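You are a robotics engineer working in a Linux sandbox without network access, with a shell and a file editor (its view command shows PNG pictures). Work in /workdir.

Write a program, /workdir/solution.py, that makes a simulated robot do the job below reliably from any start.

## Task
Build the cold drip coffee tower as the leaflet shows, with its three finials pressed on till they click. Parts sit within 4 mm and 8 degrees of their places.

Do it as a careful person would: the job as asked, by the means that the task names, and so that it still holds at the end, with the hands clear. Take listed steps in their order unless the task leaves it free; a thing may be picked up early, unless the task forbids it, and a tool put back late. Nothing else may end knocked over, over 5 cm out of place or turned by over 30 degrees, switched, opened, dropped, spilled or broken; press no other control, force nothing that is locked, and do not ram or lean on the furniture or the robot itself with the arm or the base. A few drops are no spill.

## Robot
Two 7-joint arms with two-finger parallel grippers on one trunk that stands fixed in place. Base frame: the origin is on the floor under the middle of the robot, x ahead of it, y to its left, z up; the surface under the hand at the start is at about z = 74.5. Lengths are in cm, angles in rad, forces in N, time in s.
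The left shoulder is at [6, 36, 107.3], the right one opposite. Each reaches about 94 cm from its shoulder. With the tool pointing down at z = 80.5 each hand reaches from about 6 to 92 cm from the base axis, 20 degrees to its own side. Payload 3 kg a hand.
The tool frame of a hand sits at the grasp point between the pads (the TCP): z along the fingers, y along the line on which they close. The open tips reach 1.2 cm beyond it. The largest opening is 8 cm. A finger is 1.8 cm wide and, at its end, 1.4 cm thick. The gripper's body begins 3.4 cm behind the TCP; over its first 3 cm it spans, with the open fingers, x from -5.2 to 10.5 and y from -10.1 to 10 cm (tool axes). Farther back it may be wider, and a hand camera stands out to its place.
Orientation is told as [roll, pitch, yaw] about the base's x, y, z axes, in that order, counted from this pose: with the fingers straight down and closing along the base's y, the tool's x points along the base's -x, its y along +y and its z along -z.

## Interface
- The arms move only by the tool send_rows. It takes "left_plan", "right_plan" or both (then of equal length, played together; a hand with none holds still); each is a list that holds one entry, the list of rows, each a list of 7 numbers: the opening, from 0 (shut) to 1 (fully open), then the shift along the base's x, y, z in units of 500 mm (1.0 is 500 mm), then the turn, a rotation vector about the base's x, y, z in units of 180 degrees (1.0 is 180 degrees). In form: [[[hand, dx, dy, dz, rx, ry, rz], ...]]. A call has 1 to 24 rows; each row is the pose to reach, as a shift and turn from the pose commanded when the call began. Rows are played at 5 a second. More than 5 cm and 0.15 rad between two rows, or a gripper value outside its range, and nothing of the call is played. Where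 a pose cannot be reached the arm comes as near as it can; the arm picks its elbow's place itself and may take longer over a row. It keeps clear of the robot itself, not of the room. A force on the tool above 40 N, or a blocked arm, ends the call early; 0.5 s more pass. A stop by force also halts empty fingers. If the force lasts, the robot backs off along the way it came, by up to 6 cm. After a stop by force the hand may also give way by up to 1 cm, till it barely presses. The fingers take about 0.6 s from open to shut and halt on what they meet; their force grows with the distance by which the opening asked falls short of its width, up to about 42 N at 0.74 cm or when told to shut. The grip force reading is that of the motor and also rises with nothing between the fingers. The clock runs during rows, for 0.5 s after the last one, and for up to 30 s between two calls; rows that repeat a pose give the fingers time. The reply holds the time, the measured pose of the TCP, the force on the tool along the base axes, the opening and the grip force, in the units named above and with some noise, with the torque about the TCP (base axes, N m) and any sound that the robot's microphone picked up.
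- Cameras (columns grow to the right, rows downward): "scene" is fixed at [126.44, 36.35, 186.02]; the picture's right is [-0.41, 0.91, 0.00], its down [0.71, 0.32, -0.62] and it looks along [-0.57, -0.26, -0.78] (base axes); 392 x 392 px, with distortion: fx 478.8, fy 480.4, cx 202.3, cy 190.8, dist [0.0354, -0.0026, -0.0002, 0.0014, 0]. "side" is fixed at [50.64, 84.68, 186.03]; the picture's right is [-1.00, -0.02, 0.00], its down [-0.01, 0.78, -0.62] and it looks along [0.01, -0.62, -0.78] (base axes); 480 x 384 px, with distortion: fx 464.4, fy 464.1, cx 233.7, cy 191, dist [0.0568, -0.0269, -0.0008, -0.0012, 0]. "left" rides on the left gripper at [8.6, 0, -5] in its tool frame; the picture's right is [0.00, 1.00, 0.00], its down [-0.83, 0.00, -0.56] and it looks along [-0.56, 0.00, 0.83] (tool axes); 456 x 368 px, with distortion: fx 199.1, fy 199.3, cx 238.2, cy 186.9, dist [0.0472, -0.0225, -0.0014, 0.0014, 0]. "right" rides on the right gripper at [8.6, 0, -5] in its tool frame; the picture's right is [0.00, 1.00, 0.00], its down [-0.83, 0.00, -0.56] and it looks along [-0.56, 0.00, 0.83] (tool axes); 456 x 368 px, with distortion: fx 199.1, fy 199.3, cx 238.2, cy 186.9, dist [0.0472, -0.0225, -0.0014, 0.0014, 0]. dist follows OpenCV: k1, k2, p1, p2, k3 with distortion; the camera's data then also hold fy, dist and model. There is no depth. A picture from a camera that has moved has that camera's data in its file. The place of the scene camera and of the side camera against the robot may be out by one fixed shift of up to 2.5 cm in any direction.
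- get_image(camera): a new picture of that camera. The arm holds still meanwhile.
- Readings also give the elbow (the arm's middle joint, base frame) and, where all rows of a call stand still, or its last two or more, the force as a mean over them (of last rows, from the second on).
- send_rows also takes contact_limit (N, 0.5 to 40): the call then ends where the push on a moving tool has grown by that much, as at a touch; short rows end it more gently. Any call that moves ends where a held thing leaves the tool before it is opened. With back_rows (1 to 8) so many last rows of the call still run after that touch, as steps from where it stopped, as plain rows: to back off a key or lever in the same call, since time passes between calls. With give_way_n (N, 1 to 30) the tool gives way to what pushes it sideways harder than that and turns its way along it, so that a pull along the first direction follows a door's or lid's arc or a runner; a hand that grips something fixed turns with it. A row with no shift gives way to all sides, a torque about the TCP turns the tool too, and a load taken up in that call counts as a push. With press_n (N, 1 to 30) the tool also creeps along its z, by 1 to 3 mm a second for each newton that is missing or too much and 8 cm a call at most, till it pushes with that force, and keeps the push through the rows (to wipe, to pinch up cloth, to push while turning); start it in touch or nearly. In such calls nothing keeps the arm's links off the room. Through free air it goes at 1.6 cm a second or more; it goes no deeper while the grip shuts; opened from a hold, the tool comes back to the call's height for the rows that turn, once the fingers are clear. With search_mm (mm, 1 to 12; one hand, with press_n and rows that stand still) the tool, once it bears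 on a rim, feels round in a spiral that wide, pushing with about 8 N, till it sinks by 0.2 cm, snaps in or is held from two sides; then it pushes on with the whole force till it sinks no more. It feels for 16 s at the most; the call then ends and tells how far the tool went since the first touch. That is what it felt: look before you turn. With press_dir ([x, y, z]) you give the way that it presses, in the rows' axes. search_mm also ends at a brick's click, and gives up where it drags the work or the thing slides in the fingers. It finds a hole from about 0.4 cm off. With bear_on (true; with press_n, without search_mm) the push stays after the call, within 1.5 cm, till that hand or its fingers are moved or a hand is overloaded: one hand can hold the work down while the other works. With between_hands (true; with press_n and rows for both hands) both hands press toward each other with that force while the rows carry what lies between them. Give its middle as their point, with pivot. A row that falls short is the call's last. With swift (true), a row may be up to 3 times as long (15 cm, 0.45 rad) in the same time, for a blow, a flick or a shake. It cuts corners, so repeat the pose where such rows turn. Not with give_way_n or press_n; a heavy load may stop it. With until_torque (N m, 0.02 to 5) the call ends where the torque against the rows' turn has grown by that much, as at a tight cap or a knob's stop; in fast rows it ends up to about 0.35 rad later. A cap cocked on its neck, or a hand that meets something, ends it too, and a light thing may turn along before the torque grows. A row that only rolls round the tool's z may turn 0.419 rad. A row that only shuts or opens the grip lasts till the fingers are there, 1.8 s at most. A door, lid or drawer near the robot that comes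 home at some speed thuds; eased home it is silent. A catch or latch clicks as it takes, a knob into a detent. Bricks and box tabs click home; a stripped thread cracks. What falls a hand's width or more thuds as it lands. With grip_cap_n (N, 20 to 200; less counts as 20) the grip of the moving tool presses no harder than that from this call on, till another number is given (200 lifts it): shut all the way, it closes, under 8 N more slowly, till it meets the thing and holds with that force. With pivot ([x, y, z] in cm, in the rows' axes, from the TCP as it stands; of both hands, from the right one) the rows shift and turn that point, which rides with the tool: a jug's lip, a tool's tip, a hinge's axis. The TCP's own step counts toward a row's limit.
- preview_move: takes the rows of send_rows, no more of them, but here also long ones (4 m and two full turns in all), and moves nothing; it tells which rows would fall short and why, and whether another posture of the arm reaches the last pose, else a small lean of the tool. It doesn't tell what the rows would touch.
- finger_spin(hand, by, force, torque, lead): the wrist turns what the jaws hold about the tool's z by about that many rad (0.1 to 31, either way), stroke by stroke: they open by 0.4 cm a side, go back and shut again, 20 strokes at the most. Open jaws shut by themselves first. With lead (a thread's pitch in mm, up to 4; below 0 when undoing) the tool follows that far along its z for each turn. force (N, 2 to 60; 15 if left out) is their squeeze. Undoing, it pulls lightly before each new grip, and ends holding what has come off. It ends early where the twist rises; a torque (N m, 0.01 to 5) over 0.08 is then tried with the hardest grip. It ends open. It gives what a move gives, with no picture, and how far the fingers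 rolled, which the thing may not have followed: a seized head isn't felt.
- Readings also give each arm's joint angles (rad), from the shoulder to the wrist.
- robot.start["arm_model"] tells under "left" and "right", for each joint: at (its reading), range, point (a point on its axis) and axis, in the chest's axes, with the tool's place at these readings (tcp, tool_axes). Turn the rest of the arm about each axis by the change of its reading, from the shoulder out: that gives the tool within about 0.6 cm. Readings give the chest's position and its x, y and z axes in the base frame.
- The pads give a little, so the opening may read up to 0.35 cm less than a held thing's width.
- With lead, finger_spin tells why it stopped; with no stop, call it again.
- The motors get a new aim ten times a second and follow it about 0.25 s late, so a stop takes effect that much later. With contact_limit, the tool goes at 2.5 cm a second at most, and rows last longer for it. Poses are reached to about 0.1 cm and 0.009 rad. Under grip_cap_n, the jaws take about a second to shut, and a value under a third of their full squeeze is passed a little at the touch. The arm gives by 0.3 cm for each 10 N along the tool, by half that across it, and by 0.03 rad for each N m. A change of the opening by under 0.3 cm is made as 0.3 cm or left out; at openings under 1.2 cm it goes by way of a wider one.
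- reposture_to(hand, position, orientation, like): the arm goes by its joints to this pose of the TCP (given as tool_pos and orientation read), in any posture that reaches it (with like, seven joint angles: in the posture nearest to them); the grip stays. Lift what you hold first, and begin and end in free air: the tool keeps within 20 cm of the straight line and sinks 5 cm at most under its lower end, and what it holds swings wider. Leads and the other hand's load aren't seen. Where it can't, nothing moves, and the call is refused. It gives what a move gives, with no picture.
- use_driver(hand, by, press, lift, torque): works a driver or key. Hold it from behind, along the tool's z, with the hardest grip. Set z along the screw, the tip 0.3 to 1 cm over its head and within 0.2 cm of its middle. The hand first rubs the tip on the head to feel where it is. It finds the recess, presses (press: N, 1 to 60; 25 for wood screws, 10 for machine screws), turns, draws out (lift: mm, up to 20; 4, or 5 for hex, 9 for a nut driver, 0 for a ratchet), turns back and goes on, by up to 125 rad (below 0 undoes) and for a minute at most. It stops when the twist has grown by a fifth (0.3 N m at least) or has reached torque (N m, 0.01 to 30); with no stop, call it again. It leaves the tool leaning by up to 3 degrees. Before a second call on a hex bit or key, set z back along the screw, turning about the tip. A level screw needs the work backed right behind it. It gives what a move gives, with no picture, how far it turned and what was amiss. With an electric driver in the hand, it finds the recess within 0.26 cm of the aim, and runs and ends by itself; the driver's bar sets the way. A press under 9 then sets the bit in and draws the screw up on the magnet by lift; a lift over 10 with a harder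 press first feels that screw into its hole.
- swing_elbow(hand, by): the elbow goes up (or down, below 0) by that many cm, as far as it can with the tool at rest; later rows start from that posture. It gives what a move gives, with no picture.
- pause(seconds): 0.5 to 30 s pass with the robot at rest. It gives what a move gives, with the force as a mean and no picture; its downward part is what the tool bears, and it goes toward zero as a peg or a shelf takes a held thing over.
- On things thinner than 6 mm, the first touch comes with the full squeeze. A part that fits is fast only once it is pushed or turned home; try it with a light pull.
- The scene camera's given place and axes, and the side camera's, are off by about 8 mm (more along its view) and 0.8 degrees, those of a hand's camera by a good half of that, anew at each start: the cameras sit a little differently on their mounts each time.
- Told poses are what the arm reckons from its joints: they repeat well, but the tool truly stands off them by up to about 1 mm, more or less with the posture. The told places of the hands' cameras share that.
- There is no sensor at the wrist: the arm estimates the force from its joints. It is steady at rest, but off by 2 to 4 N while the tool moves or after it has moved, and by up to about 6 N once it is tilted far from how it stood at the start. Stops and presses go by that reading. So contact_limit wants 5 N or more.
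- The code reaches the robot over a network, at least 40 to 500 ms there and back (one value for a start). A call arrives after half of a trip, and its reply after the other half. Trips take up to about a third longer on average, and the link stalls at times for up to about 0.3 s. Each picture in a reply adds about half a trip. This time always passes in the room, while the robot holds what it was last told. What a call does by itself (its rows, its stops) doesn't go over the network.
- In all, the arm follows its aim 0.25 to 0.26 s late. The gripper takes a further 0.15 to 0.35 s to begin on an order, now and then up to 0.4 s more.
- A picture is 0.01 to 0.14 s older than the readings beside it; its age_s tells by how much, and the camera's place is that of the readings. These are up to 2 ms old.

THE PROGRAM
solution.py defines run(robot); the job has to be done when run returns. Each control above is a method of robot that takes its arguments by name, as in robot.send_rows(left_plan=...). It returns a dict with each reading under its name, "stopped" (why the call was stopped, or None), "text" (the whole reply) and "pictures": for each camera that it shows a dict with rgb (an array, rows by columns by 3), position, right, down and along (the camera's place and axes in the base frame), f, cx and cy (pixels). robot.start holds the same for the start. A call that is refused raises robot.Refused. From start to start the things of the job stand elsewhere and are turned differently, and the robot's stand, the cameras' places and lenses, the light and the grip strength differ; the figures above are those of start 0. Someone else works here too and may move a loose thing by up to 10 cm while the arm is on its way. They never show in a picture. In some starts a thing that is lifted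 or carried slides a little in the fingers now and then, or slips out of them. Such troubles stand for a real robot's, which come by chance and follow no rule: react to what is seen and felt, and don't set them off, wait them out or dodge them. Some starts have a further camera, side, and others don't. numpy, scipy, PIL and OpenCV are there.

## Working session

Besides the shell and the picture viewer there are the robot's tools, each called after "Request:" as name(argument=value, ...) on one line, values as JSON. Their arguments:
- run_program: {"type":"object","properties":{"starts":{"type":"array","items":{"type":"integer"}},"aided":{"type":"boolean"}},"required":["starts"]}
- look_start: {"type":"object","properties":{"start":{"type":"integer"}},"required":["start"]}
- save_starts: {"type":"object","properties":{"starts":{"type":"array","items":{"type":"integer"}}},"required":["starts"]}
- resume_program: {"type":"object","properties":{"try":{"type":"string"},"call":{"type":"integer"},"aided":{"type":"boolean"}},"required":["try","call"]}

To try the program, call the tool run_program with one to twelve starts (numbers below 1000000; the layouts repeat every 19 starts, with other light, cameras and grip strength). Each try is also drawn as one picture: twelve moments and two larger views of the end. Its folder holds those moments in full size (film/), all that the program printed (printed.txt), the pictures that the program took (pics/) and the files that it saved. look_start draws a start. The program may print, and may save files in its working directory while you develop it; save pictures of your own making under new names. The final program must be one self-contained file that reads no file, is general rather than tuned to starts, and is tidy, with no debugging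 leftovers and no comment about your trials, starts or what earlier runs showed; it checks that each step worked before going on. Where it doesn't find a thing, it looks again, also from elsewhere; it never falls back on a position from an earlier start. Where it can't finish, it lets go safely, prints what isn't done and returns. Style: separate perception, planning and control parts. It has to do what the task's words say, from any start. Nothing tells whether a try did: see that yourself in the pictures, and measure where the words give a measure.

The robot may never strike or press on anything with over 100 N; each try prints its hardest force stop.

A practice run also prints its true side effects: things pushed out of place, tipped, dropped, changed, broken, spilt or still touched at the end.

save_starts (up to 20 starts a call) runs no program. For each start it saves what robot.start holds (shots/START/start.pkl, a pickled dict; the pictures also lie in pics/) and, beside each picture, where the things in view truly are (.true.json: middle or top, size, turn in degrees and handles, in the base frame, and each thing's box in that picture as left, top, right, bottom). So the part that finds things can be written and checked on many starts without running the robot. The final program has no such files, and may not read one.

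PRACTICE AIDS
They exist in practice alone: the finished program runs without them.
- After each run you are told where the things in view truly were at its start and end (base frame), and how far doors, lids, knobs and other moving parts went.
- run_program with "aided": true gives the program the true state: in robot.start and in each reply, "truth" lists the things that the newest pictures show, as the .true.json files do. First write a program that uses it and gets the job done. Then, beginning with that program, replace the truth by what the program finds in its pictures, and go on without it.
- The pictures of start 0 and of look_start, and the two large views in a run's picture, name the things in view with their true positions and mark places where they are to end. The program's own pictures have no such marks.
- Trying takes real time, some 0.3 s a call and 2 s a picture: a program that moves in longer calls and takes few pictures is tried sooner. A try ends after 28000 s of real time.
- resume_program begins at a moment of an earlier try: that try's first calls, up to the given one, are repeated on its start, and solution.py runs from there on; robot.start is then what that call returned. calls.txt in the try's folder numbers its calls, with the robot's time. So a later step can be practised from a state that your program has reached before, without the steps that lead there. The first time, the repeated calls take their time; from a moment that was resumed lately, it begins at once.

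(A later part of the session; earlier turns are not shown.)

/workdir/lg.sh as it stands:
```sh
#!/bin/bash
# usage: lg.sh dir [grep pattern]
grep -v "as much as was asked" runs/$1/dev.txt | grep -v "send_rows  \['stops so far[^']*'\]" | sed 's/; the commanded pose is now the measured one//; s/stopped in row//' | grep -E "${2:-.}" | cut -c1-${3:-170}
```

Request:
run_program(starts=[128,129,92,93,94,95,96,97,98,99], aided=true)

```text
start 128: the program ran to its end; ended at 1195 s after 802 calls; force stops 0; side effects: none; picture: runs/044_start128/film.png
truly, at the start (base frame, cm): drip tower base middle [43.7, 2.8, 76.3], turned 178.0 degrees; drip carafe middle [49.5, 26.8, 79.3], turned -95.0 degrees; short tower post middle [61.6, 32.2, 81.8], turned -95.0 degrees; long tower post middle [58.0, -13.0, 82.4], turned -90.0 degrees; short tower post middle [61.1, 27.7, 81.8], turned -95.0 degrees; long tower post middle [58.0, -17.5, 82.4], turned -90.0 degrees; short tower post middle [60.7, 23.2, 81.8], turned -95.0 degrees; long tower post middle [58.0, -22.0, 82.4], turned -90.0 degrees; tower deck middle [45.8, 40.9, 77.1], turned -95.0 degrees; tower deck middle [41.5, -29.2, 77.1], turned -90.0 degrees; grounds glass middle [61.1, 43.3, 80.1], turned -95.0 degrees; filter stone middle [40.8, 24.3, 79.1], turned 76.0 degrees; water flask middle [71.1, -28.4, 77.5], turned 107.0 degrees; flask lid middle [49.5, -15.5, 77.0], turned -90.0 degrees; finial middle [53.5, -9.4, 75.5], turned 44.0 degrees; finial middle [42.4, -18.0, 76.5], turned 110.0 degrees
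truly, at the end (base frame, cm): drip tower base middle [43.7, 2.8, 76.3], turned 178.0 degrees; drip carafe middle [43.7, 2.8, 80.5], turned -97.0 degrees; short tower post middle [43.5, -3.4, 83.0], turned -132.0 degrees; long tower post middle [43.5, -3.4, 94.9], turned -93.0 degrees; short tower post middle [49.1, 5.7, 83.0], turned -132.0 degrees; long tower post middle [49.1, 5.7, 94.9], turned -94.0 degrees; short tower post middle [38.4, 6.0, 83.0], turned -92.0 degrees; long tower post middle [38.4, 6.1, 94.9], turned -94.0 degrees; tower deck middle [43.7, 2.8, 100.6], turned -62.0 degrees; tower deck middle [43.7, 2.8, 87.6], turned 178.0 degrees; grounds glass middle [43.7, 2.9, 89.8], turned -96.0 degrees; filter stone middle [43.8, 2.9, 92.0], turned 78.0 degrees; water flask middle [43.7, 2.7, 102.9], turned 172.0 degrees; flask lid middle [43.7, 2.8, 109.5], turned -88.0 degrees; finial middle [38.4, 6.1, 102.1], turned 43.0 degrees; finial middle [49.1, 5.7, 102.1], turned 110.0 degrees
Trying again: the tower is not where it was
The tower is built.

start 129: the program ran to its end; ended at 1372 s after 736 calls; force stops 0; side effects: none; picture: runs/044_start129/film.png
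truly, at the start (base frame, cm): drip tower base middle [52.6, 9.2, 76.3], turned -103.0 degrees; drip carafe middle [56.4, 29.7, 79.3], turned 67.0 degrees; short tower post middle [65.2, 35.0, 81.8], turned -95.0 degrees; long tower post middle [63.0, -8.0, 82.4], turned -90.0 degrees; short tower post middle [64.8, 30.5, 81.8], turned -95.0 degrees; long tower post middle [63.0, -12.5, 82.4], turned -90.0 degrees; short tower post middle [64.4, 26.0, 81.8], turned -95.0 degrees; long tower post middle [63.0, -17.0, 82.4], turned -90.0 degrees; tower deck middle [49.4, 43.5, 77.1], turned -95.0 degrees; tower deck middle [46.5, -24.2, 77.1], turned -90.0 degrees; grounds glass middle [60.9, 55.3, 77.7], turned 154.0 degrees; filter stone middle [40.0, 29.9, 79.1], turned 146.0 degrees; water flask middle [63.3, -35.4, 80.4], turned 16.0 degrees; flask lid middle [54.5, -10.5, 77.0], turned -90.0 degrees; finial middle [58.5, -3.1, 75.5], turned -10.0 degrees; finial middle [44.4, -14.1, 76.5], turned -93.0 degrees
truly, at the end (base frame, cm): drip tower base middle [52.6, 9.2, 76.3], turned -103.0 degrees; drip carafe middle [52.6, 9.2, 80.5], turned 59.0 degrees; short tower post middle [58.7, 7.8, 83.0], turned -58.0 degrees; long tower post middle [58.7, 7.8, 94.9], turned -81.0 degrees; short tower post middle [48.4, 4.7, 83.0], turned -133.0 degrees; long tower post middle [48.4, 4.7, 94.9], turned -107.0 degrees; short tower post middle [50.7, 15.1, 83.0], turned -100.0 degrees; long tower post middle [50.7, 15.1, 94.9], turned -48.0 degrees; tower deck middle [52.6, 9.2, 100.6], turned -103.0 degrees; tower deck middle [52.6, 9.2, 87.6], turned 137.0 degrees; grounds glass middle [52.5, 9.1, 89.8], turned 95.0 degrees; filter stone middle [52.5, 9.2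, 92.0], turned 147.0 degrees; water flask middle [52.6, 9.3, 102.9], turned 22.0 degrees; flask lid middle [52.6, 9.3, 109.5], turned -94.0 degrees; finial middle [48.4, 4.7, 102.1], turned -9.0 degrees; finial middle [50.7, 15.1, 102.1], turned -98.0 degrees
The tower is built.

start 92: the program ran to its end; ended at 1425 s after 767 calls; force stops 0; side effects: none; picture: runs/044_start92/film.png
truly, at the start (base frame, cm): drip tower base middle [57.2, 10.9, 76.3], turned -155.0 degrees; drip carafe middle [63.0, 30.7, 79.3], turned -135.0 degrees; short tower post middle [70.4, 37.7, 81.8], turned -88.0 degrees; long tower post middle [72.7, -8.5, 82.4], turned -91.0 degrees; short tower post middle [70.6, 33.2, 81.8], turned -88.0 degrees; long tower post middle [72.6, -13.0, 82.4], turned -91.0 degrees; short tower post middle [70.7, 28.7, 81.8], turned -88.0 degrees; long tower post middle [72.6, -17.5, 82.4], turned -91.0 degrees; tower deck middle [53.7, 44.3, 77.1], turned -88.0 degrees; tower deck middle [55.9, -24.4, 77.1], turned -91.0 degrees; grounds glass middle [77.1, 47.1, 77.8], turned -18.0 degrees; filter stone middle [46.9, 28.8, 79.1], turned 117.0 degrees; water flask middle [69.5, -34.5, 80.4], turned -115.0 degrees; flask lid middle [65.6, -11.0, 77.0], turned -173.0 degrees; finial middle [56.7, -8.2, 76.5], turned -91.0 degrees; finial middle [55.0, -12.3, 76.5], turned 84.0 degrees
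truly, at the end (base frame, cm): drip tower base middle [57.2, 10.9, 76.3], turned -155.0 degrees; drip carafe middle [57.3, 11.0, 80.5], turned -174.0 degrees; short tower post middle [51.0, 11.5, 83.0], turned -67.0 degrees; long tower post middle [59.9, 5.2, 94.9], turned -93.0 degrees; short tower post middle [60.8, 16.1, 83.0], turned -111.0 degrees; long tower post middle [51.0, 11.5, 94.9], turned -94.0 degrees; short tower post middle [59.9, 5.3, 83.0], turned -89.0 degrees; long tower post middle [60.8, 16.1, 94.9], turned -96.0 degrees; tower deck middle [57.3, 10.9, 100.6], turned -155.0 degrees; tower deck middle [57.2, 10.9, 87.6], turned 85.0 degrees; grounds glass middle [57.3, 10.9, 89.8], turned 29.0 degrees; filter stone middle [57.3, 10.8, 92.0], turned 109.0 degrees; water flask middle [57.3, 10.9, 102.9], turned 50.0 degrees; flask lid middle [57.3, 10.9, 109.5], turned -174.0 degrees; finial middle [59.9, 5.2, 102.1], turned -91.0 degrees; finial middle [51.0, 11.5, 102.1], turned 84.0 degrees
Trying again: the flask has shifted
Trying again: the tower is not where it was
The tower is built.

start 93: the program ran to its end; ended at 1200 s after 787 calls; force stops 0; side effects: none; picture: runs/044_start93/film.png
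truly, at the start (base frame, cm): drip tower base middle [57.5, 4.5, 76.3], turned -126.0 degrees; drip carafe middle [63.7, 23.3, 79.3], turned -58.0 degrees; short tower post middle [73.6, 32.6, 81.8], turned -90.0 degrees; long tower post middle [73.0, -13.0, 82.4], turned -90.0 degrees; short tower post middle [73.6, 28.1, 81.8], turned -90.0 degrees; long tower post middle [73.0, -17.5, 82.4], turned -90.0 degrees; short tower post middle [73.5, 23.6, 81.8], turned -90.0 degrees; long tower post middle [73.0, -22.0, 82.4], turned -90.0 degrees; tower deck middle [57.1, 39.9, 77.1], turned -90.0 degrees; tower deck middle [56.5, -29.2, 77.1], turned -90.0 degrees; grounds glass middle [82.2, 49.2, 77.3], turned 119.0 degrees; filter stone middle [51.8, 24.4, 79.1], turned 92.0 degrees; water flask middle [76.7, -36.9, 80.4], turned 159.0 degrees; flask lid middle [64.5, -15.5, 77.0], turned -90.0 degrees; finial middle [58.2, -18.1, 76.5], turned -40.0 degrees; finial middle [52.9, -10.9, 76.5], turned 119.0 degrees
truly, at the end (base frame, cm): drip tower base middle [57.5, 4.5, 76.3], turned -126.0 degrees; drip carafe middle [57.6, 4.4, 80.5], turned -50.0 degrees; short tower post middle [51.9, 1.9, 83.0], turned -111.0 degrees; long tower post middle [62.6, 0.9, 94.9], turned -92.0 degrees; short tower post middle [62.6, 0.9, 83.0], turned -37.0 degrees; long tower post middle [51.8, 1.9, 94.9], turned -58.0 degrees; short tower post middle [58.1, 10.7, 83.0], turned -98.0 degrees; long tower post middle [58.1, 10.7, 94.9], turned -71.0 degrees; tower deck middle [57.5, 4.5, 100.6], turned -125.0 degrees; tower deck middle [57.6, 4.5, 87.6], turned -125.0 degrees; grounds glass middle [57.6, 4.6, 89.8], turned 137.0 degrees; filter stone middle [57.6,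 4.6, 92.0], turned 98.0 degrees; water flask middle [57.7, 4.5, 102.9], turned 131.0 degrees; flask lid middle [57.7, 4.5, 109.5], turned -89.0 degrees; finial middle [51.8, 1.9, 102.1], turned -40.0 degrees; finial middle [62.6, 0.9, 102.1], turned 119.0 degrees
Trying again: the short post slipped out of the left hand
The tower is built.

start 94: the program ran to its end; ended at 1203 s after 822 calls; force stops 0; side effects: none; picture: runs/044_start94/film.png
truly, at the start (base frame, cm): drip tower base middle [49.8, 16.0, 76.3], turned -97.0 degrees; drip carafe middle [50.8, 31.5, 79.3], turned -75.0 degrees; short tower post middle [60.5, 42.2, 81.8], turned -93.0 degrees; long tower post middle [65.6, -4.6, 82.4], turned -96.0 degrees; short tower post middle [60.3, 37.7, 81.8], turned -93.0 degrees; long tower post middle [65.1, -9.1, 82.4], turned -96.0 degrees; short tower post middle [60.1, 33.2, 81.8], turned -93.0 degrees; long tower post middle [64.7, -13.6, 82.4], turned -96.0 degrees; tower deck middle [44.3, 50.1, 77.1], turned -93.0 degrees; tower deck middle [47.5, -19.0, 77.1], turned -96.0 degrees; grounds glass middle [63.5, 48.3, 79.9], turned -83.0 degrees; filter stone middle [42.3, 29.5, 78.6], turned 94.0 degrees; water flask middle [75.7, -28.6, 77.5], turned -114.0 degrees; flask lid middle [56.9, -6.2, 77.0], turned -96.0 degrees; finial middle [45.8, 5.0, 75.5], turned -179.0 degrees; finial middle [44.5, -4.9, 76.5], turned 98.0 degrees
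truly, at the end (base frame, cm): drip tower base middle [49.8, 16.0, 76.3], turned -97.0 degrees; drip carafe middle [49.9, 16.1, 80.5], turned -75.0 degrees; short tower post middle [55.9, 15.4, 83.0], turned -151.0 degrees; long tower post middle [46.1, 11.0, 94.9], turned -97.0 degrees; short tower post middle [47.3, 21.7, 83.0], turned -83.0 degrees; long tower post middle [47.4, 21.7, 94.9], turned -91.0 degrees; short tower post middle [46.1, 11.1, 83.0], turned -135.0 degrees; long tower post middle [55.9, 15.3, 94.9], turned -95.0 degrees; tower deck middle [49.8, 16.1, 87.6], turned -97.0 degrees; tower deck middle [49.8, 16.1, 100.6], turned -96.0 degrees; grounds glass middle [49.8, 16.1, 89.8], turned -90.0 degrees; filter stone middle [49.8, 16.1, 92.0], turned 94.0 degrees; water flask middle [49.8, 16.1, 102.9], turned -73.0 degrees; flask lid middle [49.9, 16.0, 109.5], turned -93.0 degrees; finial middle [55.9, 15.3, 102.1], turned 69.0 degrees; finial middle [47.4, 21.7, 102.1], turned 97.0 degrees
Trying again: the lid has been moved
The tower is built.

start 95: the program ran to its end; ended at 1204 s after 716 calls; force stops 0; side effects: none; picture: runs/044_start95/film.png
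truly, at the start (base frame, cm): drip tower base middle [44.1, 3.4, 76.3], turned 85.0 degrees; drip carafe middle [51.9, 23.2, 79.3], turned -86.0 degrees; short tower post middle [62.9, 30.4, 81.8], turned -86.0 degrees; long tower post middle [63.0, -14.3, 82.4], turned -96.0 degrees; short tower post middle [63.2, 25.9, 81.8], turned -86.0 degrees; long tower post middle [62.5, -18.8, 82.4], turned -96.0 degrees; short tower post middle [63.5, 21.4, 81.8], turned -86.0 degrees; long tower post middle [62.0, -23.2, 82.4], turned -96.0 degrees; tower deck middle [46.0, 36.5, 77.1], turned -86.0 degrees; tower deck middle [44.8, -28.6, 77.1], turned -96.0 degrees; grounds glass middle [74.6, 38.3, 77.3], turned 104.0 degrees; filter stone middle [36.3, 23.6, 78.6], turned 28.0 degrees; water flask middle [65.1, -33.0, 80.4], turned 3.0 degrees; flask lid middle [54.3, -15.8, 77.0], turned -96.0 degrees; finial middle [46.0, -10.5, 76.5], turned -60.0 degrees; finial middle [41.7, -16.2, 76.5], turned -90.0 degrees
truly, at the end (base frame, cm): drip tower base middle [44.1, 3.4, 76.3], turned 85.0 degrees; drip carafe middle [44.1, 3.3, 80.5], turned -118.0 degrees; short tower post middle [46.7, -2.2, 83.0], turned -106.0 degrees; long tower post middle [46.7, -2.2, 94.9], turned -101.0 degrees; short tower post middle [37.9, 4.0, 83.0], turned -48.0 degrees; long tower post middle [37.9, 4.0, 94.9], turned -83.0 degrees; short tower post middle [47.6, 8.5, 83.0], turned -125.0 degrees; long tower post middle [47.6, 8.5, 94.9], turned -102.0 degrees; tower deck middle [44.1, 3.4, 100.6], turned -155.0 degrees; tower deck middle [44.1, 3.4, 87.6], turned 85.0 degrees; grounds glass middle [44.0, 3.4, 89.8], turned 171.0 degrees; filter stone middle [44.0, 3.4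, 92.0], turned 30.0 degrees; water flask middle [44.1, 3.4, 102.9], turned 2.0 degrees; flask lid middle [44.0, 3.4, 109.5], turned -97.0 degrees; finial middle [37.9, 4.0, 102.1], turned -60.0 degrees; finial middle [47.6, 8.5, 102.1], turned -89.0 degrees
The tower is built.

start 96: the program ran to its end; ended at 1333 s after 723 calls; force stops 0; side effects: none; picture: runs/044_start96/film.png
truly, at the start (base frame, cm): drip tower base middle [54.8, 3.6, 76.3], turned -102.0 degrees; drip carafe middle [61.8, 18.6, 79.0], turned 179.0 degrees; short tower post middle [69.6, 31.5, 81.8], turned -89.0 degrees; long tower post middle [67.2, -12.4, 82.4], turned -85.0 degrees; short tower post middle [69.6, 27.0, 81.8], turned -89.0 degrees; long tower post middle [67.6, -16.9, 82.4], turned -85.0 degrees; short tower post middle [69.6, 22.5, 81.8], turned -89.0 degrees; long tower post middle [68.1, -21.4, 82.4], turned -85.0 degrees; tower deck middle [53.0, 38.6, 77.1], turned -89.0 degrees; tower deck middle [52.3, -30.1, 77.1], turned -85.0 degrees; grounds glass middle [69.5, 56.1, 77.3], turned -173.0 degrees; filter stone middle [46.8, 18.2, 78.7], turned -141.0 degrees; water flask middle [73.7, -34.6, 80.4], turned 88.0 degrees; flask lid middle [59.0, -15.7, 77.0], turned -85.0 degrees; finial middle [46.3, -12.1, 76.5], turned 38.0 degrees; finial middle [44.6, -19.5, 76.5], turned -107.0 degrees
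truly, at the end (base frame, cm): drip tower base middle [54.8, 3.6, 76.3], turned -102.0 degrees; drip carafe middle [54.9, 3.6, 80.5], turned -170.0 degrees; short tower post middle [50.7, -1.0, 83.0], turned -167.0 degrees; long tower post middle [50.7, -1.1, 94.9], turned -82.0 degrees; short tower post middle [60.9, 2.4, 83.0], turned -9.0 degrees; long tower post middle [60.9, 2.3, 94.9], turned -96.0 degrees; short tower post middle [52.9, 9.6, 83.0], turned -92.0 degrees; long tower post middle [52.9, 9.6, 94.9], turned -37.0 degrees; tower deck middle [54.8, 3.6, 100.6], turned -102.0 degrees; tower deck middle [54.8, 3.6, 87.6], turned -101.0 degrees; grounds glass middle [54.8, 3.6, 89.8], turned 157.0 degrees; filter stone middle [54.8, 3.6, 92.0], turned -139.0 degrees; water flask middle [54.8, 3.6, 102.9], turned 87.0 degrees; flask lid middle [54.7, 3.6, 109.5], turned -84.0 degrees; finial middle [50.7, -1.1, 102.1], turned 38.0 degrees; finial middle [52.9, 9.6, 102.1], turned -108.0 degrees
Trying again: the finial has been moved
The tower is built.

start 97: the program ran to its end; ended at 1456 s after 806 calls; force stops 0; side effects: none; picture: runs/044_start97/film.png
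truly, at the start (base frame, cm): drip tower base middle [58.6, 0.5, 76.3], turned 79.0 degrees; drip carafe middle [64.7, 18.5, 79.3], turned 161.0 degrees; short tower post middle [74.2, 27.6, 81.8], turned -91.0 degrees; long tower post middle [73.0, -18.0, 82.4], turned -90.0 degrees; short tower post middle [74.1, 23.1, 81.8], turned -91.0 degrees; long tower post middle [73.0, -22.5, 82.4], turned -90.0 degrees; short tower post middle [74.0, 18.6, 81.8], turned -91.0 degrees; long tower post middle [73.0, -27.0, 82.4], turned -90.0 degrees; tower deck middle [57.9, 35.1, 77.1], turned -91.0 degrees; tower deck middle [56.5, -34.2, 77.1], turned -90.0 degrees; grounds glass middle [82.7, 31.0, 77.3], turned -130.0 degrees; filter stone middle [49.3, 23.0, 79.1], turned -15.0 degrees; water flask middle [75.6, -43.4, 80.4], turned 113.0 degrees; flask lid middle [66.3, -19.9, 77.0], turned -153.0 degrees; finial middle [58.1, -22.4, 76.5], turned -4.0 degrees; finial middle [59.8, -14.3, 75.5], turned -92.0 degrees
truly, at the end (base frame, cm): drip tower base middle [58.6, 0.5, 76.3], turned 78.0 degrees; drip carafe middle [58.5, 0.6, 80.5], turned 146.0 degrees; short tower post middle [60.5, -5.4, 83.0], turned -106.0 degrees; long tower post middle [60.5, -5.4, 94.9], turned -87.0 degrees; short tower post middle [52.5, 1.8, 83.0], turned -32.0 degrees; long tower post middle [52.5, 1.8, 94.9], turned -95.0 degrees; short tower post middle [62.7, 5.1, 83.0], turned -135.0 degrees; long tower post middle [62.7, 5.1, 94.9], turned -104.0 degrees; tower deck middle [58.6, 0.5, 100.6], turned -162.0 degrees; tower deck middle [58.6, 0.6, 87.6], turned -42.0 degrees; grounds glass middle [58.6, 0.6, 89.8], turned -129.0 degrees; filter stone middle [58.7,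 0.6, 92.0], turned -38.0 degrees; water flask middle [58.7, 0.5, 102.9], turned 110.0 degrees; flask lid middle [58.7, 0.6, 109.5], turned -156.0 degrees; finial middle [52.5, 1.8, 102.1], turned -113.0 degrees; finial middle [60.5, -5.4, 102.1], turned -97.0 degrees
Trying again: the filter stone slipped out of the left hand
Trying again: the finial slipped out of the right hand
The tower is built.

start 98: the program ran to its end; ended at 1234 s after 843 calls; force stops 0; side effects: none; picture: runs/044_start98/film.png
truly, at the start (base frame, cm): drip tower base middle [58.9, -1.2, 76.3], turned -77.0 degrees; drip carafe middle [60.8, 13.9, 79.0], turned 69.0 degrees; short tower post middle [68.0, 27.0, 81.8], turned -90.0 degrees; long tower post middle [68.2, -17.7, 82.4], turned -89.0 degrees; short tower post middle [68.0, 22.5, 81.8], turned -90.0 degrees; long tower post middle [68.3, -22.2, 82.4], turned -89.0 degrees; short tower post middle [68.0, 18.0, 81.8], turned -90.0 degrees; long tower post middle [68.4, -26.7, 82.4], turned -89.0 degrees; tower deck middle [51.5, 34.2, 77.1], turned -90.0 degrees; tower deck middle [52.1, -34.3, 77.1], turned -89.0 degrees; grounds glass middle [75.2, 41.9, 77.7], turned 98.0 degrees; filter stone middle [47.2, 22.9, 79.1], turned -178.0 degrees; water flask middle [82.3, -38.0, 77.5], turned 92.0 degrees; flask lid middle [59.7, -20.4, 77.0], turned -89.0 degrees; finial middle [52.9, -13.5, 75.5], turned -168.0 degrees; finial middle [48.1, -23.2, 76.5], turned -116.0 degrees
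truly, at the end (base frame, cm): drip tower base middle [58.9, -1.2, 76.3], turned -77.0 degrees; drip carafe middle [59.0, -1.3, 80.5], turned 60.0 degrees; short tower post middle [57.1, -7.1, 83.0], turned -134.0 degrees; long tower post middle [57.2, -7.1, 94.9], turned -41.0 degrees; short tower post middle [64.9, 0.2, 83.0], turned -144.0 degrees; long tower post middle [64.9, 0.2, 94.9], turned -84.0 degrees; short tower post middle [54.7, 3.3, 83.0], turned -93.0 degrees; long tower post middle [54.7, 3.4, 94.9], turned -104.0 degrees; tower deck middle [58.9, -1.2, 100.6], turned -77.0 degrees; tower deck middle [58.9, -1.2, 87.6], turned -77.0 degrees; grounds glass middle [58.9, -1.2, 89.8], turned 85.0 degrees; filter stone middle [58.9, -1.2, 92.0], turned -166.0 degrees; water flask middle [59.0, -1.2, 102.9], turned 44.0 degrees; flask lid middle [58.9, -1.2, 109.5], turned -71.0 degrees; finial middle [57.1, -7.1, 102.1], turned -72.0 degrees; finial middle [54.7, 3.4, 102.1], turned -116.0 degrees
Trying again: the finial slipped out of the right hand
Trying again: the finial has been moved
Trying again: the lid slipped out of the right hand
The tower is built.

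start 99: the program ran to its end; ended at 1069 s after 696 calls; force stops 0; side effects: none; picture: runs/044_start99/film.png
truly, at the start (base frame, cm): drip tower base middle [57.9, 5.7, 76.3], turned 63.0 degrees; drip carafe middle [62.7, 25.9, 79.3], turned -112.0 degrees; short tower post middle [71.2, 32.4, 81.8], turned -89.0 degrees; long tower post middle [72.1, -13.3, 82.4], turned -89.0 degrees; short tower post middle [71.3, 27.9, 81.8], turned -89.0 degrees; long tower post middle [72.2, -17.8, 82.4], turned -89.0 degrees; short tower post middle [71.4, 23.4, 81.8], turned -89.0 degrees; long tower post middle [72.3, -22.3, 82.4], turned -89.0 degrees; tower deck middle [54.6, 39.2, 77.1], turned -89.0 degrees; tower deck middle [56.0, -29.9, 77.1], turned -89.0 degrees; grounds glass middle [69.5, 43.3, 80.1], turned -89.0 degrees; filter stone middle [50.9, 25.4, 79.1], turned -89.0 degrees; water flask middle [77.5, -29.6, 80.4], turned 100.0 degrees; flask lid middle [64.0, -12.2, 77.0], turned -132.0 degrees; finial middle [57.9, -19.1, 76.5], turned 99.0 degrees; finial middle [56.4, -15.3, 76.5], turned -3.0 degrees
truly, at the end (base frame, cm): drip tower base middle [58.0, 5.7, 76.3], turned 63.0 degrees; drip carafe middle [58.0, 5.7, 80.5], turned -131.0 degrees; short tower post middle [63.1, 9.2, 83.0], turned -174.0 degrees; long tower post middle [58.3, -0.4, 94.9], turned -94.0 degrees; short tower post middle [58.4, -0.4, 83.0], turned -86.0 degrees; long tower post middle [52.5, 8.5, 94.9], turned -83.0 degrees; short tower post middle [52.4, 8.5, 83.0], turned -76.0 degrees; long tower post middle [63.2, 9.3, 94.9], turned -101.0 degrees; tower deck middle [58.0, 5.8, 87.6], turned -56.0 degrees; tower deck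 middle [58.0, 5.8, 100.6], turned -56.0 degrees; grounds glass middle [58.0, 5.7, 89.8], turned -93.0 degrees; filter stone middle [58.0, 5.7, 92.0], turned -88.0 degrees; water flask middle [58.0, 5.9, 102.9], turned 101.0 degrees; flask lid middle [58.0, 5.9, 109.5], turned -127.0 degrees; finial middle [63.2, 9.3, 102.1], turned 99.0 degrees; finial middle [52.5, 8.5, 102.1], turned -3.0 degrees
The tower is built.
```

```bash
cd /workdir; for s in 128 92; do echo == $s; ./lg.sh 044_start$s . 170 | grep -B14 -A14 "tower is not"; done; grep -c AMISS runs/044*/dev.txt | tr '\n' ' '
```

```text
== 128
996s c681 p191   gap 5.92 q [-0.12  0.67  0.25  1.82 -0.25  0.68 -0.02]
1000s c684 p192   load [0. 0. 0.] [-0.  0.  0.] s0.51
1002s c686 p193   load [0. 0. 0.] [-0.  0.  0.] s0.52
1004s c687 p193   over [ 67.99 -46.01  78.72] err[ 0.19 -0.01  0.02] t90.2/90 s0.52 lean 7
1006s c688 p193   left 0.03
1010s c690 p193 PUTBY flask [ 68.04 -46.01  77.53] [ 1. -0. -0.]
1020s c695 p194   elbow [-0.76  0.71  0.76  1.94 -0.69  0.77 -2.75] [-0.46  0.58  0.43  1.97 -0.36  0.67 -2.94] [-0.02  0.04 -0.03]
1024s c701 p196 inspect flask 3 [ 67.89 -46.22  77.49] err[-0.01 -0.02 -0.01] t90.0/90 s0.67 moved 0.3
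1027s c704 p197   confirm [ 67.89 -46.21  77.51] err[-0.01 -0.01  0.01] t90.0/90 s0.67
1027s c704 p197 PICK flask right c5.1 seat lean 15 slant 75
1031s c706 p198   confirm [ 67.89 -46.2   77.52] err[-0.01 -0.    0.02] t90.0/90 s0.67
1035s c708 p198   gap 5.81 q [-0.43  0.89  0.38  1.41 -0.36  1.18 -3.09]
1049s c713 p199   load [0. 0. 0.] [-0.  0.  0.] s0.84
1049s c713 p199   tower False 0.00 ['[ 43.78   2.84 100.64] err[0.08 0.04 0.04] t0.0/0 s0.60 dyaw0.2']
1049s c713 p199 MISHAP the tower is not where it was
1051s c715 p200   load [0. 0. 0.] [-0.  0.  0.] s0.85
1051s c715 p200 PUTBACK False
1064s c720 p201   load [0. 0. 0.] [-0.  0.  0.] s0.81
1066s c722 p202   load [0. 0. 0.] [-0.  0.  0.] s0.78
1066s c722 p202   over [ 44.   -46.02  78.7 ] err[0.   0.08 0.1 ] t90.1/90 s0.78 lean 15
1068s c723 p202   left 0.04
1072s c725 p202 PUTBY flask [ 44.06 -46.08  77.54] [ 1. -0.  0.]
1072s c725 p202 BLOCKER flask None
1084s c735 p205 inspect flask 3 [ 44.15 -45.96  77.47] err[ 0.15  0.04 -0.03] t90.0/90 s0.57 moved 0.2
1088s c738 p206   confirm [ 44.11 -45.95  77.5 ] err[0.11 0.05 0.  ] t90.0/90 s0.57
1088s c738 p206 PICK flask right c6.4 seat lean 45 slant 45
1092s c740 p207   confirm [ 44.12 -45.94  77.49] err[ 0.12  0.06 -0.01] t90.0/90 s0.57
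1096s c742 p207   gap 5.85 q [ 0.14  0.58 -0.33  2.    0.02  1.36 -0.23]
1118s c753 p210   load [0. 0. 0.] [-0.  0. -0.] s0.61
== 92
1104s c611 p170   left 0.00
1111s c617 p172 SEATED finial [ 60.99  15.99 102.22] err[ 1.09 10.79  0.12] t0.1/0 s0.67 cpu 97
1120s c622 p173   left 0.09
1122s c623 p173     send_rows  ['heard: snap'] [61.02, 15.94, 104.3] [-1.4, 2.6, 29.8] 0.0
1142s c635 p176 inspect flask 3 [ 69.58 -34.32  80.42] err[-0.02  9.18  2.92] t0.0/90 s0.38 moved 0.3
1149s c639 p177 MISHAP the flask has shifted
1149s c639 p177 BLOCKER flask None
1162s c648 p180 inspect flask 3 [ 69.61 -43.42  77.47] err[ 0.01  0.08 -0.03] t90.0/90 s0.66 moved 9.6
1172s c652 p181   confirm [ 69.64 -43.39  77.55] err[0.04 0.11 0.05] t90.0/90 s0.66
1172s c652 p181 PICK flask right c7.5 seat lean 15 slant 75
1178s c655 p182   confirm [ 69.66 -43.38  77.55] err[0.06 0.12 0.05] t90.0/90 s0.66
1183s c657 p182   gap 5.85 q [ 0.04  0.51 -0.14  2.19 -0.12  0.2   0.48]
1198s c662 p183   load [0. 0. 0.] [-0. -0.  0.] s0.62
1198s c662 p183   tower False 0.00 ['[ 57.4   10.79 100.63] err[ 0.1  -0.11  0.03] t0.1/0 s0.66 dyaw0.5']
1198s c662 p183 MISHAP the tower is not where it was
1200s c664 p184   load [0. 0. 0.] [-0. -0.  0.] s0.64
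1200s c664 p184 PUTBACK False
1218s c669 p184 REPOSTURE right
1228s c673 p185   load [0.44 0.03 1.28] [-0.06  7.08 -0.15] s0.79
1232s c675 p186   load [0. 0. 0.] [-0. -0.  0.] s0.76
1234s c676 p186   over [ 51.   -41.97  78.75] err[-0.    0.13 -0.05] t90.2/91 s0.76 lean 25
1236s c677 p186   left -0.03
1240s c679 p186 PUTBY flask [ 51.06 -41.98  77.51] [ 1.  0. -0.]
1249s c682 p186 BLOCKER flask None
1258s c686 p187 NOWAY right [ 48.79 -41.87  90.18] [ 50.35 -49.53  84.02] [ 0.  0. -1.] [ 0.4  -0.04 -0.55  2.62 -0.03  0.56 -3.26]
1272s c693 p189 inspect flask 3 [ 51.1 -41.9  77.5] err[-0.   0.1  0. ] t90.0/90 s0.61 moved 0.1
1275s c694 p189   elbow [ 0.96  0.32 -1.17  2.59  0.65  0.51  0.5 ] [ 0.75  0.21 -0.99  2.61  0.42  0.44  0.66] [-0.02  0.03 -0.03]
1286s c698 p190   confirm [ 51.1  -41.92  77.52] err[0.   0.08 0.02] t90.0/90 s0.61
1286s c698 p190 PICK flask right c6.8 seat lean 30 slant 60
runs/044_start128/dev.txt:0 runs/044_start129/dev.txt:0 runs/044_start92/dev.txt:0 runs/044_start93/dev.txt:0 runs/044_start94/dev.txt:0 runs/044_start95/dev.txt:0 runs/044_start96/dev.txt:0 runs/044_start97/dev.txt:0 runs/044_start98/dev.txt:0 runs/044_start99/dev.txt:0 
```

```bash
cd /workdir && cat src/j_plan.py; sed -n 60,179p src/i_clear.py
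```

```text
# ---- Grips and moves -----------------------------------------------------------------

LIFT = 4.0  # how far a part is raised straight up from where it was
DRAG = 2.5  # how far the fingertips draw a part at a time; one that rolls goes half as far
DECK_SPAN = 5.8  # from the hole in a deck's middle to its rim


def open_gap(width):
    """The opening with which the hand comes to a part and leaves it."""
    return min(8.0, width + 1.6)


def lift_of(kind):
    """A finial may lie under a deck's rim, so it is raised just a little and then drawn out."""
    return 0.8 if kind is FINIAL else LIFT


@dataclass
class Grips:
    """Ways to hold a part."""
    poses: np.ndarray  # of the tool, in the part's frame
    widths: np.ndarray
    costs: np.ndarray
    sure: np.ndarray  # whether the part can be set into the tower with it


def deck_grips():
    """A deck is taken by its hole and its rim, best from straight above and midway between two pin holes."""
    for bearing, height, side, pitch in itertools.product(range(0, 120, 15), (0.65, 1.35), (-90, 90), (0, -25, 25)):
        axes = tool_axes(*np.radians([bearing + side, pitch]))
        sure = bearing == 60 and not pitch
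        yield make_pose(4.85 * heading(np.radians(bearing)) + height * UP, axes), DECK_SPAN, 1.4 * (height - 0.65), sure


def bite_of(kind, grip, width):
    """How far the fingertips reach past the first place where the pads touch the part."""
    depths = np.arange(0, 1.8, 0.05)
    pads = lattice(np.linspace(-0.7, 0.7, 5), [width / 2], 1.2 - depths)[:, 0]
    gaps = kind.distance(to_world(grip, pads)).min(0)
    return depths[gaps < gaps.min() + 0.04].max()


def round_grips(kind):
    """The jaws close across the axis, and the fingers slant against it as far as the hand fits."""
    slants = [*range(-165, 181, 15), *[-52, -22, 22, 52] * (kind is FINIAL)]
    for rank, (height, width) in enumerate(kind.grips + kind.makeshifts):
        hand = np.concatenate([HAND_BODY, finger_spheres(width + 0.3), finger_spheres(open_gap(width))])
        for slant, back in itertools.product(slants, (0, 0.22, 0.45, 0.7)):
            axes = tool_axes(0, np.radians(slant))
            grip = make_pose(height * UP - back * axes[:, 2], axes)
            skin = to_local(grip, kind.skin)
            on_palm = (np.abs(skin[:, 0]) < 2.2) & (skin[:, 2] < -3.15)
            fits = (kind.distance(to_world(grip, hand[:, :3])) - hand[:, 3]).min() > -0.12 and not on_palm.any()
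            lack = max(0.8 - bite_of(kind, grip, width), 0)
            if fits and lack < 0.3:
                yield grip, width, 0.3 * rank + 0.8 * back + 0.3 * (slant != 0) + 6 * lack, rank < len(kind.grips)


@functools.lru_cache(maxsize=None)
def grips_of(kind, makeshifts):
    rows = deck_grips() if kind is DECK else round_grips(kind)
    return Grips(*map(np.array, zip(*[row for row in rows if makeshifts or row[-1]])))


def spins_of(kind, pose):
    """The poses in which a part takes up the same space as in this one."""
    if kind.keyed:
        return pose @ spun(np.arange(3) * 2 * np.pi / 3)
    level = np.arctan2(pose[2, 1], pose[2, 0]) if abs(pose[2, 2]) < 0.999 else -np.arctan2(pose[1, 0], pose[0, 0])
    return pose @ spun(level + np.arange(24) * np.pi / 12)


def rate_grips(kind, grips, widths, pose, things, table_z, chains, slack):
    """The tool's pose for each grip and spin of a part, and its cost for each arm.

    The hand's model is generous; at a price it may reach into things by the slack.
    """
    tools = spins_of(kind, pose) @ grips[:, None]
    flat = tools.reshape(-1, 4, 4)
    hands = np.repeat([hand_spheres(open_gap(width)) for width in widths], tools.shape[1], 0)
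    lean = angle_between(flat[:, :3, 2], -UP)
    chosen = np.flatnonzero(lean < 1.65)
    chosen = chosen[hand_gaps(flat[chosen], hands[chosen], [], table_z)[:, 0] > -slack]
    gaps = FAR
    for shift in (0 * UP, lift_of(kind) * UP, -LIFT * flat[:, :3, 2]):
        gaps = np.minimum(gaps, hand_gaps(shifted(flat, shift)[chosen], hands[chosen], things, table_z))
        chosen, gaps = chosen[gaps.min(1) > -slack], gaps[gaps.min(1) > -slack]
    cramp = 1.5 * np.exp(-gaps / 0.4) + 0.5 * np.exp(-gaps) + 30 * np.maximum(-gaps, 0)
    plain = 0.8 * lean[chosen] + 0.6 * lean[chosen] ** 2 + cramp.sum(1)
    costs = np.full((len(chains), len(flat)), np.inf)
    for row, chain in zip(costs, chains):
        row[chosen] = plain + posture_costs(chain, flat[chosen], things, table_z)
    return tools, costs.reshape(len(chains), *tools.shape[:2])


def retreat_of(kind, grip):
    """How far the hand has to draw back from a grip till the fingertips are well clear of the part."""
    return 3.2 - min(to_local(grip, kind.skin)[:, 2].min(), 0)


def drawn_back(tool, distance):
    return shifted(tool, -distance * tool[:3, 2])


@dataclass
class Move:
    """One pick and place."""
    cost: float = np.inf
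    arm: int = 0
    take: np.ndarray = None  # the tool's pose at the pick
    width: float = 0.0  # of the part between the pads
    goal: np.ndarray = None  # the part's pose at the end
    seat: Seat = None  # None where the part is only put by
    as_ball: bool = False  # a finial taken like an upright one, however it lies


def cheapest(*moves):
    return min(moves, key=lambda move: move.cost)


def upright(part):
    return Part(part.kind, pose_from(part.kind, part.centre, UP))


class Planner:
    """Finds the moves that bring a part into the tower, among the things that stand round it."""

    FAIR_COST = 9.0

    def __init__(self, part, seats, tower, bench, chains, arm_costs, failed, later=None):
        """Moves like the failed ones cost more. Later is what will stand there when the part goes in."""
        self.part, self.tower, self.bench, self.chains = part, tower, bench, chains
        self.arm_costs, self.failed = np.asarray(arm_costs), failed
        self.things = bench.obstacles(part)
        self.later = later or self.things
        self.sure, self.all = grips_of(part.kind, False), grips_of(part.kind, True)
        self.puts = {seat: self.rate_puts(tower.goal(seat)) for seat in seats}

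    def rate(self, grips, pose, things, slack=0.3):
        kind, table_z = self.part.kind, self.bench.height
        return rate_grips(kind, grips.poses, grips.widths, pose, things, table_z, self.chains, slack)

    def rate_takes(self, grips, pose):
        tools, costs = self.rate(grips, pose, self.things)
        costs += grips.costs[:, None] + self.arm_costs[:, None, None]
        for move in self.failed:
            unlike = 3 - (tools[..., :3, :3] * move.take[:3, :3]).sum((-1, -2))
            costs[move.arm] += 0.7 + 2 * np.exp(-unlike / 0.4)
        return tools, costs

    def rate_puts(self, goal):
        """The cost of each grip at a seat, which the camera sees badly from below."""
        tools, costs = self.rate(self.sure, goal, self.later)
        return (costs + 2 * np.maximum(-tools[..., 2, 0] - 0.3, 0)).min(2)

    def takes(self):
        """The tool's poses and their costs for all grips at the part."""
        return self.rate_takes(self.all, self.part.pose)

    def within_reach(self):
        return np.isfinite(self.takes[1]).any()

    @staticmethod
    def move_to(goal, grips, takes, puts, seat=None):
        """The cheapest way to a goal, given what each grip costs at the part and there."""
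        tools, totals = takes[0], takes[1] + puts[..., None]
        arm, grip, spin = np.unravel_index(np.argmin(totals), totals.shape)
        return Move(totals[arm, grip, spin], arm, tools[grip, spin], grips.widths[grip], goal, seat)

    def direct(self):
        takes = self.rate_takes(self.sure, self.part.pose)
        return cheapest(Move(), *[self.move_to(self.tower.goal(seat), self.sure, takes, puts, seat)
                                  for seat, puts in self.puts.items()])

    def onward_cost(self, pose):
        """What it will cost to bring the part into the tower from a pose."""
        takes = self.rate(self.sure, pose, self.later)[1].min(2) + self.sure.costs
        return min([(takes + puts).min() for puts in self.puts.values()], default=0)

    def free_spots(self, count, chain):
        """Bare places within easy reach of an arm, with room for the hand, not far from the part."""
        bare = self.bench.bare[self.tower.distance(self.bench.bare) > 20]
        room = np.full(len(bare), 14.0)
        for thing in self.bench.stands + self.bench.things(self.part):
            room = np.minimum(room, np.min([thing.distance(bare + UP * height) + spare
                                            for height, spare in ((1, 4), (6, 0), (12, 0))], 0))
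        stretch = np.abs(np.linalg.norm((bare - chain.shoulder)[:, :2], axis=1) - 47)
        values = room - 0.25 * np.maximum(stretch - 10, 0) - 0.07 * np.linalg.norm(bare - self.part.centre, axis=1)
        values[room < self.part.reach + 5] = -np.inf
        for _ in range(count):
            if len(bare) and np.isfinite(values.max()):
                spot = bare[np.argmax(values)]
                values[np.linalg.norm(bare - spot, axis=1) < 14] = -np.inf
                yield spot

    def rest_poses(self, spot):
        """How the part may be let go at a spot: the pose, the pose it will settle in, and a cost."""
        kind = self.part.kind
        for tilts in np.radians(kind.rests):
            for level in heading(np.arange(8 if tilts[0] else 1) * np.pi / 4):
                axes = np.outer(np.sin(tilts), level) + np.outer(np.cos(tilts), UP)
                poses = pose_from(kind, spot + kind.rest_height(axes)[:, None] * UP, axes)
                yield *poses, (tilts[1] > 0) + (tilts[0] != tilts[1]) * (1 + abs(tilts[0] - tilts[1]))

    def refuges(self, chain, source):
        """Poses in which a held part may be let go: at rest on a free spot, where it came from, or as it is turned.
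        Each comes also a little higher, for fingers that stand out below the part."""
        kind, axis, spots = self.part.kind, self.part.axis, list(self.free_spots(4, chain))
        at_rest = [pose for spot in spots for pose, _, _ in self.rest_poses(spot)]
        as_turned = [pose_from(kind, spot + kind.rest_height(axis) * UP, axis) for spot in spots]
        for poses in (at_rest, [source], as_turned):
            yield from (shifted(pose, rise * UP) for rise in (0, 0.6, 1.2) for pose in poses)

    def by_way_of_a_rest(self):
        """The move to a place from which the part goes in more easily; the cost includes going on from there."""
        best, (tools, costs) = Move(), self.takes
        usable = np.isfinite(costs).any((0, 2))
        grips, takes = Grips(*[values[usable] for values in vars(self.all).values()]), (tools[usable], costs[:, usable])
        for spot in self.free_spots(4 * usable.any(), self.chains[np.argmin(costs.min((1, 2)))]):
            for pose, settled, cost in self.rest_poses(spot):
                move = self.move_to(pose, grips, takes, self.rate(grips, pose, self.things)[1].min(2))
                if move.cost + cost < best.cost:
                    move.cost += cost + min(self.onward_cost(settled), 30)
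                    best = cheapest(best, move)
                if best.cost < 1.3 * self.FAIR_COST:
                    return best
            if best.cost < 2 * self.FAIR_COST:
                break
        return best

    def as_ball(self, rise):
        """A finial is round enough to be brought into the open by any grip, best along or across its axis."""
        shifts = np.r_[[0 * UP], 0.4 * heading(np.arange(12) * np.pi / 6)]
        room = gaps_to(self.part.centre + shifts[:, None], [0], self.things, self.bench.height)[:, 1:].min(1)
        ball = shifted(upright(self.part).pose, shifts[np.argmax(np.minimum(room, 1.5))] + rise * UP)
        tools, costs = self.rate_takes(self.sure, ball)
        askew = np.sin(2 * angle_between(tools[..., :3, 1], self.part.axis)) ** 2
        shallow = (tools[..., :3, 3] - self.part.centre)[..., 2] > 0.85
        takes = tools, costs + 2 * askew + 3 * shallow + self.FAIR_COST + 2
        moves = [self.move_to(goal, self.sure, takes, self.rate(self.sure, goal, self.things)[1].min(2))
                 for goal in map(make_pose, self.free_spots(3, self.chains[np.argmin(costs.min((1, 2)))]))]
        return replace(cheapest(Move(), *moves), as_ball=True)

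    def aside(self):
        """The best move that only puts the part by."""
        move = self.by_way_of_a_rest()
        cramped = self.part.kind is FINIAL and self.takes[1].min() > 4
        return cheapest(move, self.as_ball(0), self.as_ball(0.25)) if cramped else move

    def best(self):
        move = self.direct()
        return move if move.cost < self.FAIR_COST else cheapest(move, self.aside())

    def way_into_the_open(self):
        """The way along the table in which the part gains most room for a grip, or None."""
        ways = np.r_[[0 * UP], heading(np.arange(12) * np.pi / 6)]
        gaps = gaps_to(self.part.skin(200) + 0.6 * DRAG * ways[:, None], [0], self.things, self.bench.height)
        ways = ways[(gaps > np.minimum(gaps[0], 0) - 0.1).all(1)]
        costs = [self.rate(self.all, shifted(self.part.pose, 0.6 * DRAG * way), self.things, 1.2)[1].min()
                 for way in ways]
        return ways[np.argmin(costs)] if min(costs) < costs[0] - 2 else None

    def stroke(self):
        """How shut fingertips on top of a low part can draw it into the open: the arm, and the tool's poses at
        the start and at the end. None if they can't."""
        skin = self.part.skin(400)
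        tops = skin[skin[:, 2] > skin[:, 2].max() - 0.1]
        way = self.way_into_the_open() if tops[0, 2] < self.bench.height + 6 else None
        if way is None:
            return None
        tops = tops[::1 + len(tops) // 12]
        yaws = turn(np.outer(np.arange(12) * np.pi / 6, UP))
        starts = make_pose(tops[:, None] + 1.2 * UP - 0.5 * way, yaws @ TOOL_DOWN).reshape(-1, 4, 4)
        ends = shifted(starts, DRAG * way)
        gaps = np.min([hand_gaps(tools, hand_spheres(0), self.things, self.bench.height) for tools in (starts, ends)],
                      (0, 2))
        off_middle = np.linalg.norm((starts[:, :3, 3] - self.part.centre)[:, :2], axis=1)
        costs = [posture_costs(chain, starts, self.things, self.bench.height) for chain in self.chains]
        costs = np.where(gaps > 0.2, costs + 0.5 * off_middle - 2 * np.abs(starts[:, :3, 1] @ way) - gaps, np.inf)
        arm, best = np.unravel_index(np.argmin(costs), costs.shape)
        return (arm, starts[best], ends[best]) if np.isfinite(costs.min()) else None


def placements(arm, goal, bench):
    """The tool poses that bring the part in an arm's hand to a goal, the best first."""
    tools, costs = rate_grips(arm.load.kind, inverse(arm.load.pose)[None], [arm.gap], goal, bench.obstacles(),
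                              bench.height, [arm.chain], 0.5)
    tools, costs = tools[0], costs[0, 0] + 0.1 * np.abs(twist_between(arm.pose, tools[0]))
    return [tools[k] for k in np.argsort(costs) if np.isfinite(costs[k])]


def aligned(load, goal, tool):
    """The tool pose nearest to the given one that puts the held part at the goal."""
    axes = swing((tool @ load.pose)[:3, 2], goal[:3, 2]) @ (tool @ load.pose)[:3, :3]
    if load.kind.keyed:
        axes = max(spins_of(load.kind, goal)[:, :3, :3], key=lambda other: np.trace(other.T @ axes))
    return make_pose(goal[:3, 3], axes) @ inverse(load.pose)


def arm_gaps(chain, joints, things, table_z):
    """How far the forearm stays from all things, from the robot's trunk and from its other shoulder."""
    points, axes, _ = chain.forward(joints)
    forearm = points[:, 4:5] + chain.mirror * (FOREARM[:, :1] * axes[:, 4:5] - FOREARM[:, 1:2] * axes[:, 5:6])
    forearm = np.concatenate([forearm, points[:, 3:4]], 1)
    trunk = np.hypot(np.maximum(points[:, 4, 0] - 8, 0), np.maximum(np.abs(points[:, 4, 1]) - 12, 0)) - 10
    shoulder = np.linalg.norm(forearm - chain.shoulder * [1, -1, 1], axis=-1).min(1) - 25.5
    return np.min([gaps_to(forearm, np.r_[FOREARM[:, 2], 8], things, table_z).min(1), trunk, shoulder], 0)


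def posture_costs(chain, tools, things, table_z):
    """How awkward it is for an arm to reach each pose; infinite where it can't."""
    if not len(tools):
        return np.zeros(0)
    joints, able = chain.reach(tools)
    gaps = arm_gaps(chain, joints, things, table_z)
    across = np.maximum(0, -np.sign(chain.shoulder[1]) * tools[:, 1, 3])
    roll = joints[:, 6] - EASY_POSTURE[6]
    costs = 1.5 * chain.strain(joints) + 2 * np.exp(-gaps) + 0.06 * across + 0.03 * roll ** 2
    return np.where(able & (gaps > 0) & (across < 22), costs, np.inf)


# ---- Paths ---------------------------------------------------------------------------

RISES = (0, 4, 9, 15, 22, 31)
CEILING = 134.0


def path_shapes(start, end, ways, home):
    """Corners for paths that go out one way, across and in another way, straight or bent towards the arm's home."""
    for up, down in itertools.product(RISES, RISES):
        first, last = start + up * ways[0], end + down * ways[1]
        top, slope = max(first[2], last[2]), abs(first[2] - last[2])
        if top < max(CEILING, start[2] + 1, end[2] + 1) and (slope < 7 or 0 in (up, down) or up == 4):
            yield [first, last]
            if np.linalg.norm((first - last)[:2]) > 15:
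                middle = 0.35 * (first + last) + 0.3 * home
                yield [first, np.r_[middle[:2], top], last]


def ways_out(start, end):
    """How a path may leave its ends: straight up, or else back along a leaning tool."""
    ways = [[UP, unit(0.1 * UP - pose[:3, 2])] if pose[2, 2] > -0.99 else [UP] for pose in (start, end)]
    return itertools.product(*ways)


def routes(chain, joints, start, end, ways, hand, things, table_z, stride, then=None):
    """Paths that keep the hand and the arm clear and from which the arm can go on, the best first."""
    home = chain.shoulder * [0, 0.7, 1] + 45 * EX
    twist = twist_between(start, end)
    shapes = [(corners, laps) for corners in path_shapes(start[:3, 3], end[:3, 3], ways, home)
              for laps in ((0, -np.sign(twist)) if abs(twist) > 0.5 else (0,))]
    rough = np.array([path_through(start, end, corners, laps, 20) for corners, laps in shapes])
    onward = path_through(end, end if then is None else then, count=2)
    tracks, able = chain.follow(np.concatenate([rough, np.broadcast_to(onward, (len(rough), 2, 4, 4))], 1), joints)
    leeway = min(0.0, arm_gaps(chain, joints[None], things, table_z)[0] - 0.5)
    able &= arm_gaps(chain, tracks.reshape(-1, 7), things, table_z).reshape(len(rough), -1).min(1) > leeway
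    strains = chain.strain(tracks)
    paths = {k: path_through(start, end, *shapes[k]) for k in np.flatnonzero(able)}
    queue = sorted((len(path) + 5 * strains[k].max() + 10 * strains[k, -1], k, False) for k, path in paths.items())
    at_ends = hand_gaps(np.array([start, end]), hand, things, table_z)
    while queue:
        cost, k, rated = heapq.heappop(queue)
        if rated:
            yield path_through(start, end, *shapes[k], stride=stride)
            continue
        dense = path_through(start, end, *shapes[k], 2 * len(paths[k]))
        gaps = hand_gaps(dense, hand, things, table_z)
        away = [np.linalg.norm(dense[:, :3, 3] - pose[:3, 3], axis=1)[:, None] for pose in (start, end)]
        wanted = np.minimum(FAR, np.minimum(at_ends[0] + 0.25 * away[0], at_ends[1] + 0.25 * away[1]))
        if (gaps > np.minimum(wanted - 0.4, 0.4)).all():
            heapq.heappush(queue, (cost + 4 * (np.maximum(wanted - gaps, 0).max(1) ** 2).sum(), k, True))


def escapes(chain, joints, start, hand, things, table_z):
    """Short clear paths up and aside that ease an arm which is near a joint's limit, the best first."""
    shifts = 6 * UP + np.r_[[0 * UP], 6 * heading(np.arange(8) * np.pi / 4)]
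    ends = (shifted(start, shifts)[:, None] @ spun(np.array([0, -0.5, 0.5]))).reshape(-1, 4, 4)
    paths = np.array([path_through(start, end, count=8) for end in ends])
    tracks = chain.follow(paths, joints)[0]
    reliefs = chain.strain(joints) - chain.strain(tracks[:, -1])
    least = np.minimum(hand_gaps(start[None], hand, things, table_z), 0.4) - 0.1
    for k in np.argsort(-reliefs)[:(reliefs > 0.2).sum()]:
        clear = (hand_gaps(paths[k], hand, things, table_z) > least).all()
        if clear and arm_gaps(chain, tracks[k], things, table_z).min() > 0:
            yield paths[k]


# ---- Places to look from -------------------------------------------------------------

def viewpoints(chain, axes, targets, hand, load, bench, count, earlier=()):
    """Tool poses with these axes from which the camera sees the targets well and from different sides,
    and what they are worth together."""
    camera, centre = axes @ CAMERA_IN_TOOL[:3, :3], targets.mean(0)
    rays = unit(lattice(np.linspace(-0.6, 0.6, 5), [-0.6, -0.35, -0.1, 0.12], [1.0]).reshape(-1, 3)) @ camera.T
    eyes = (centre - np.multiply.outer([12.0, 15, 18, 22, 26, 31, 37], rays)).reshape(-1, 3)
    tools = make_pose(eyes - axes @ CAMERA_IN_TOOL[:3, 3], axes)
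    sags = (0, 2.5) if load else (0,)  # a load may slide down in the fingers
    gaps = [hand_gaps(shifted(tools, -sag * UP), hand, bench.obstacles(), bench.height) for sag in sags]
    free = np.min(gaps, (0, 2)) > 2
    eyes, tools = eyes[free], tools[free]
    costs = posture_costs(chain, tools, bench.obstacles(), bench.height)
    values = np.zeros(len(eyes))
    for k in np.flatnonzero(costs < 6):
        local = (targets - eyes[k]) @ camera
        across, down = local[:, :2].T / np.maximum(local[:, 2], 0.1)
        screens = bench.things() + ([Part(load.kind, tools[k] @ load.pose)] if load else [])
        shown = (np.abs(across) < 1.05) & (down > -0.86) & (down < 0.27) & ~hidden(targets, eyes[k], screens)
        values[k] = shown.mean() ** 1.5 / np.linalg.norm(eyes[k] - centre) / (1 + 0.2 * costs[k])
    chosen, used, worth = [], list(earlier), 0.0
    while len(chosen) < count and values.any():
        parallax = [angle_between(unit(eyes - centre), unit(eye - centre)) for eye in used]
        gains = values * np.min([np.full(len(eyes), 0.75)] + parallax, 0)
        best = np.argmax(gains)
        chosen.append(tools[best])
        used.append(eyes[best])
        values[best], worth = 0, worth + gains[best]
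    return chosen, worth
```

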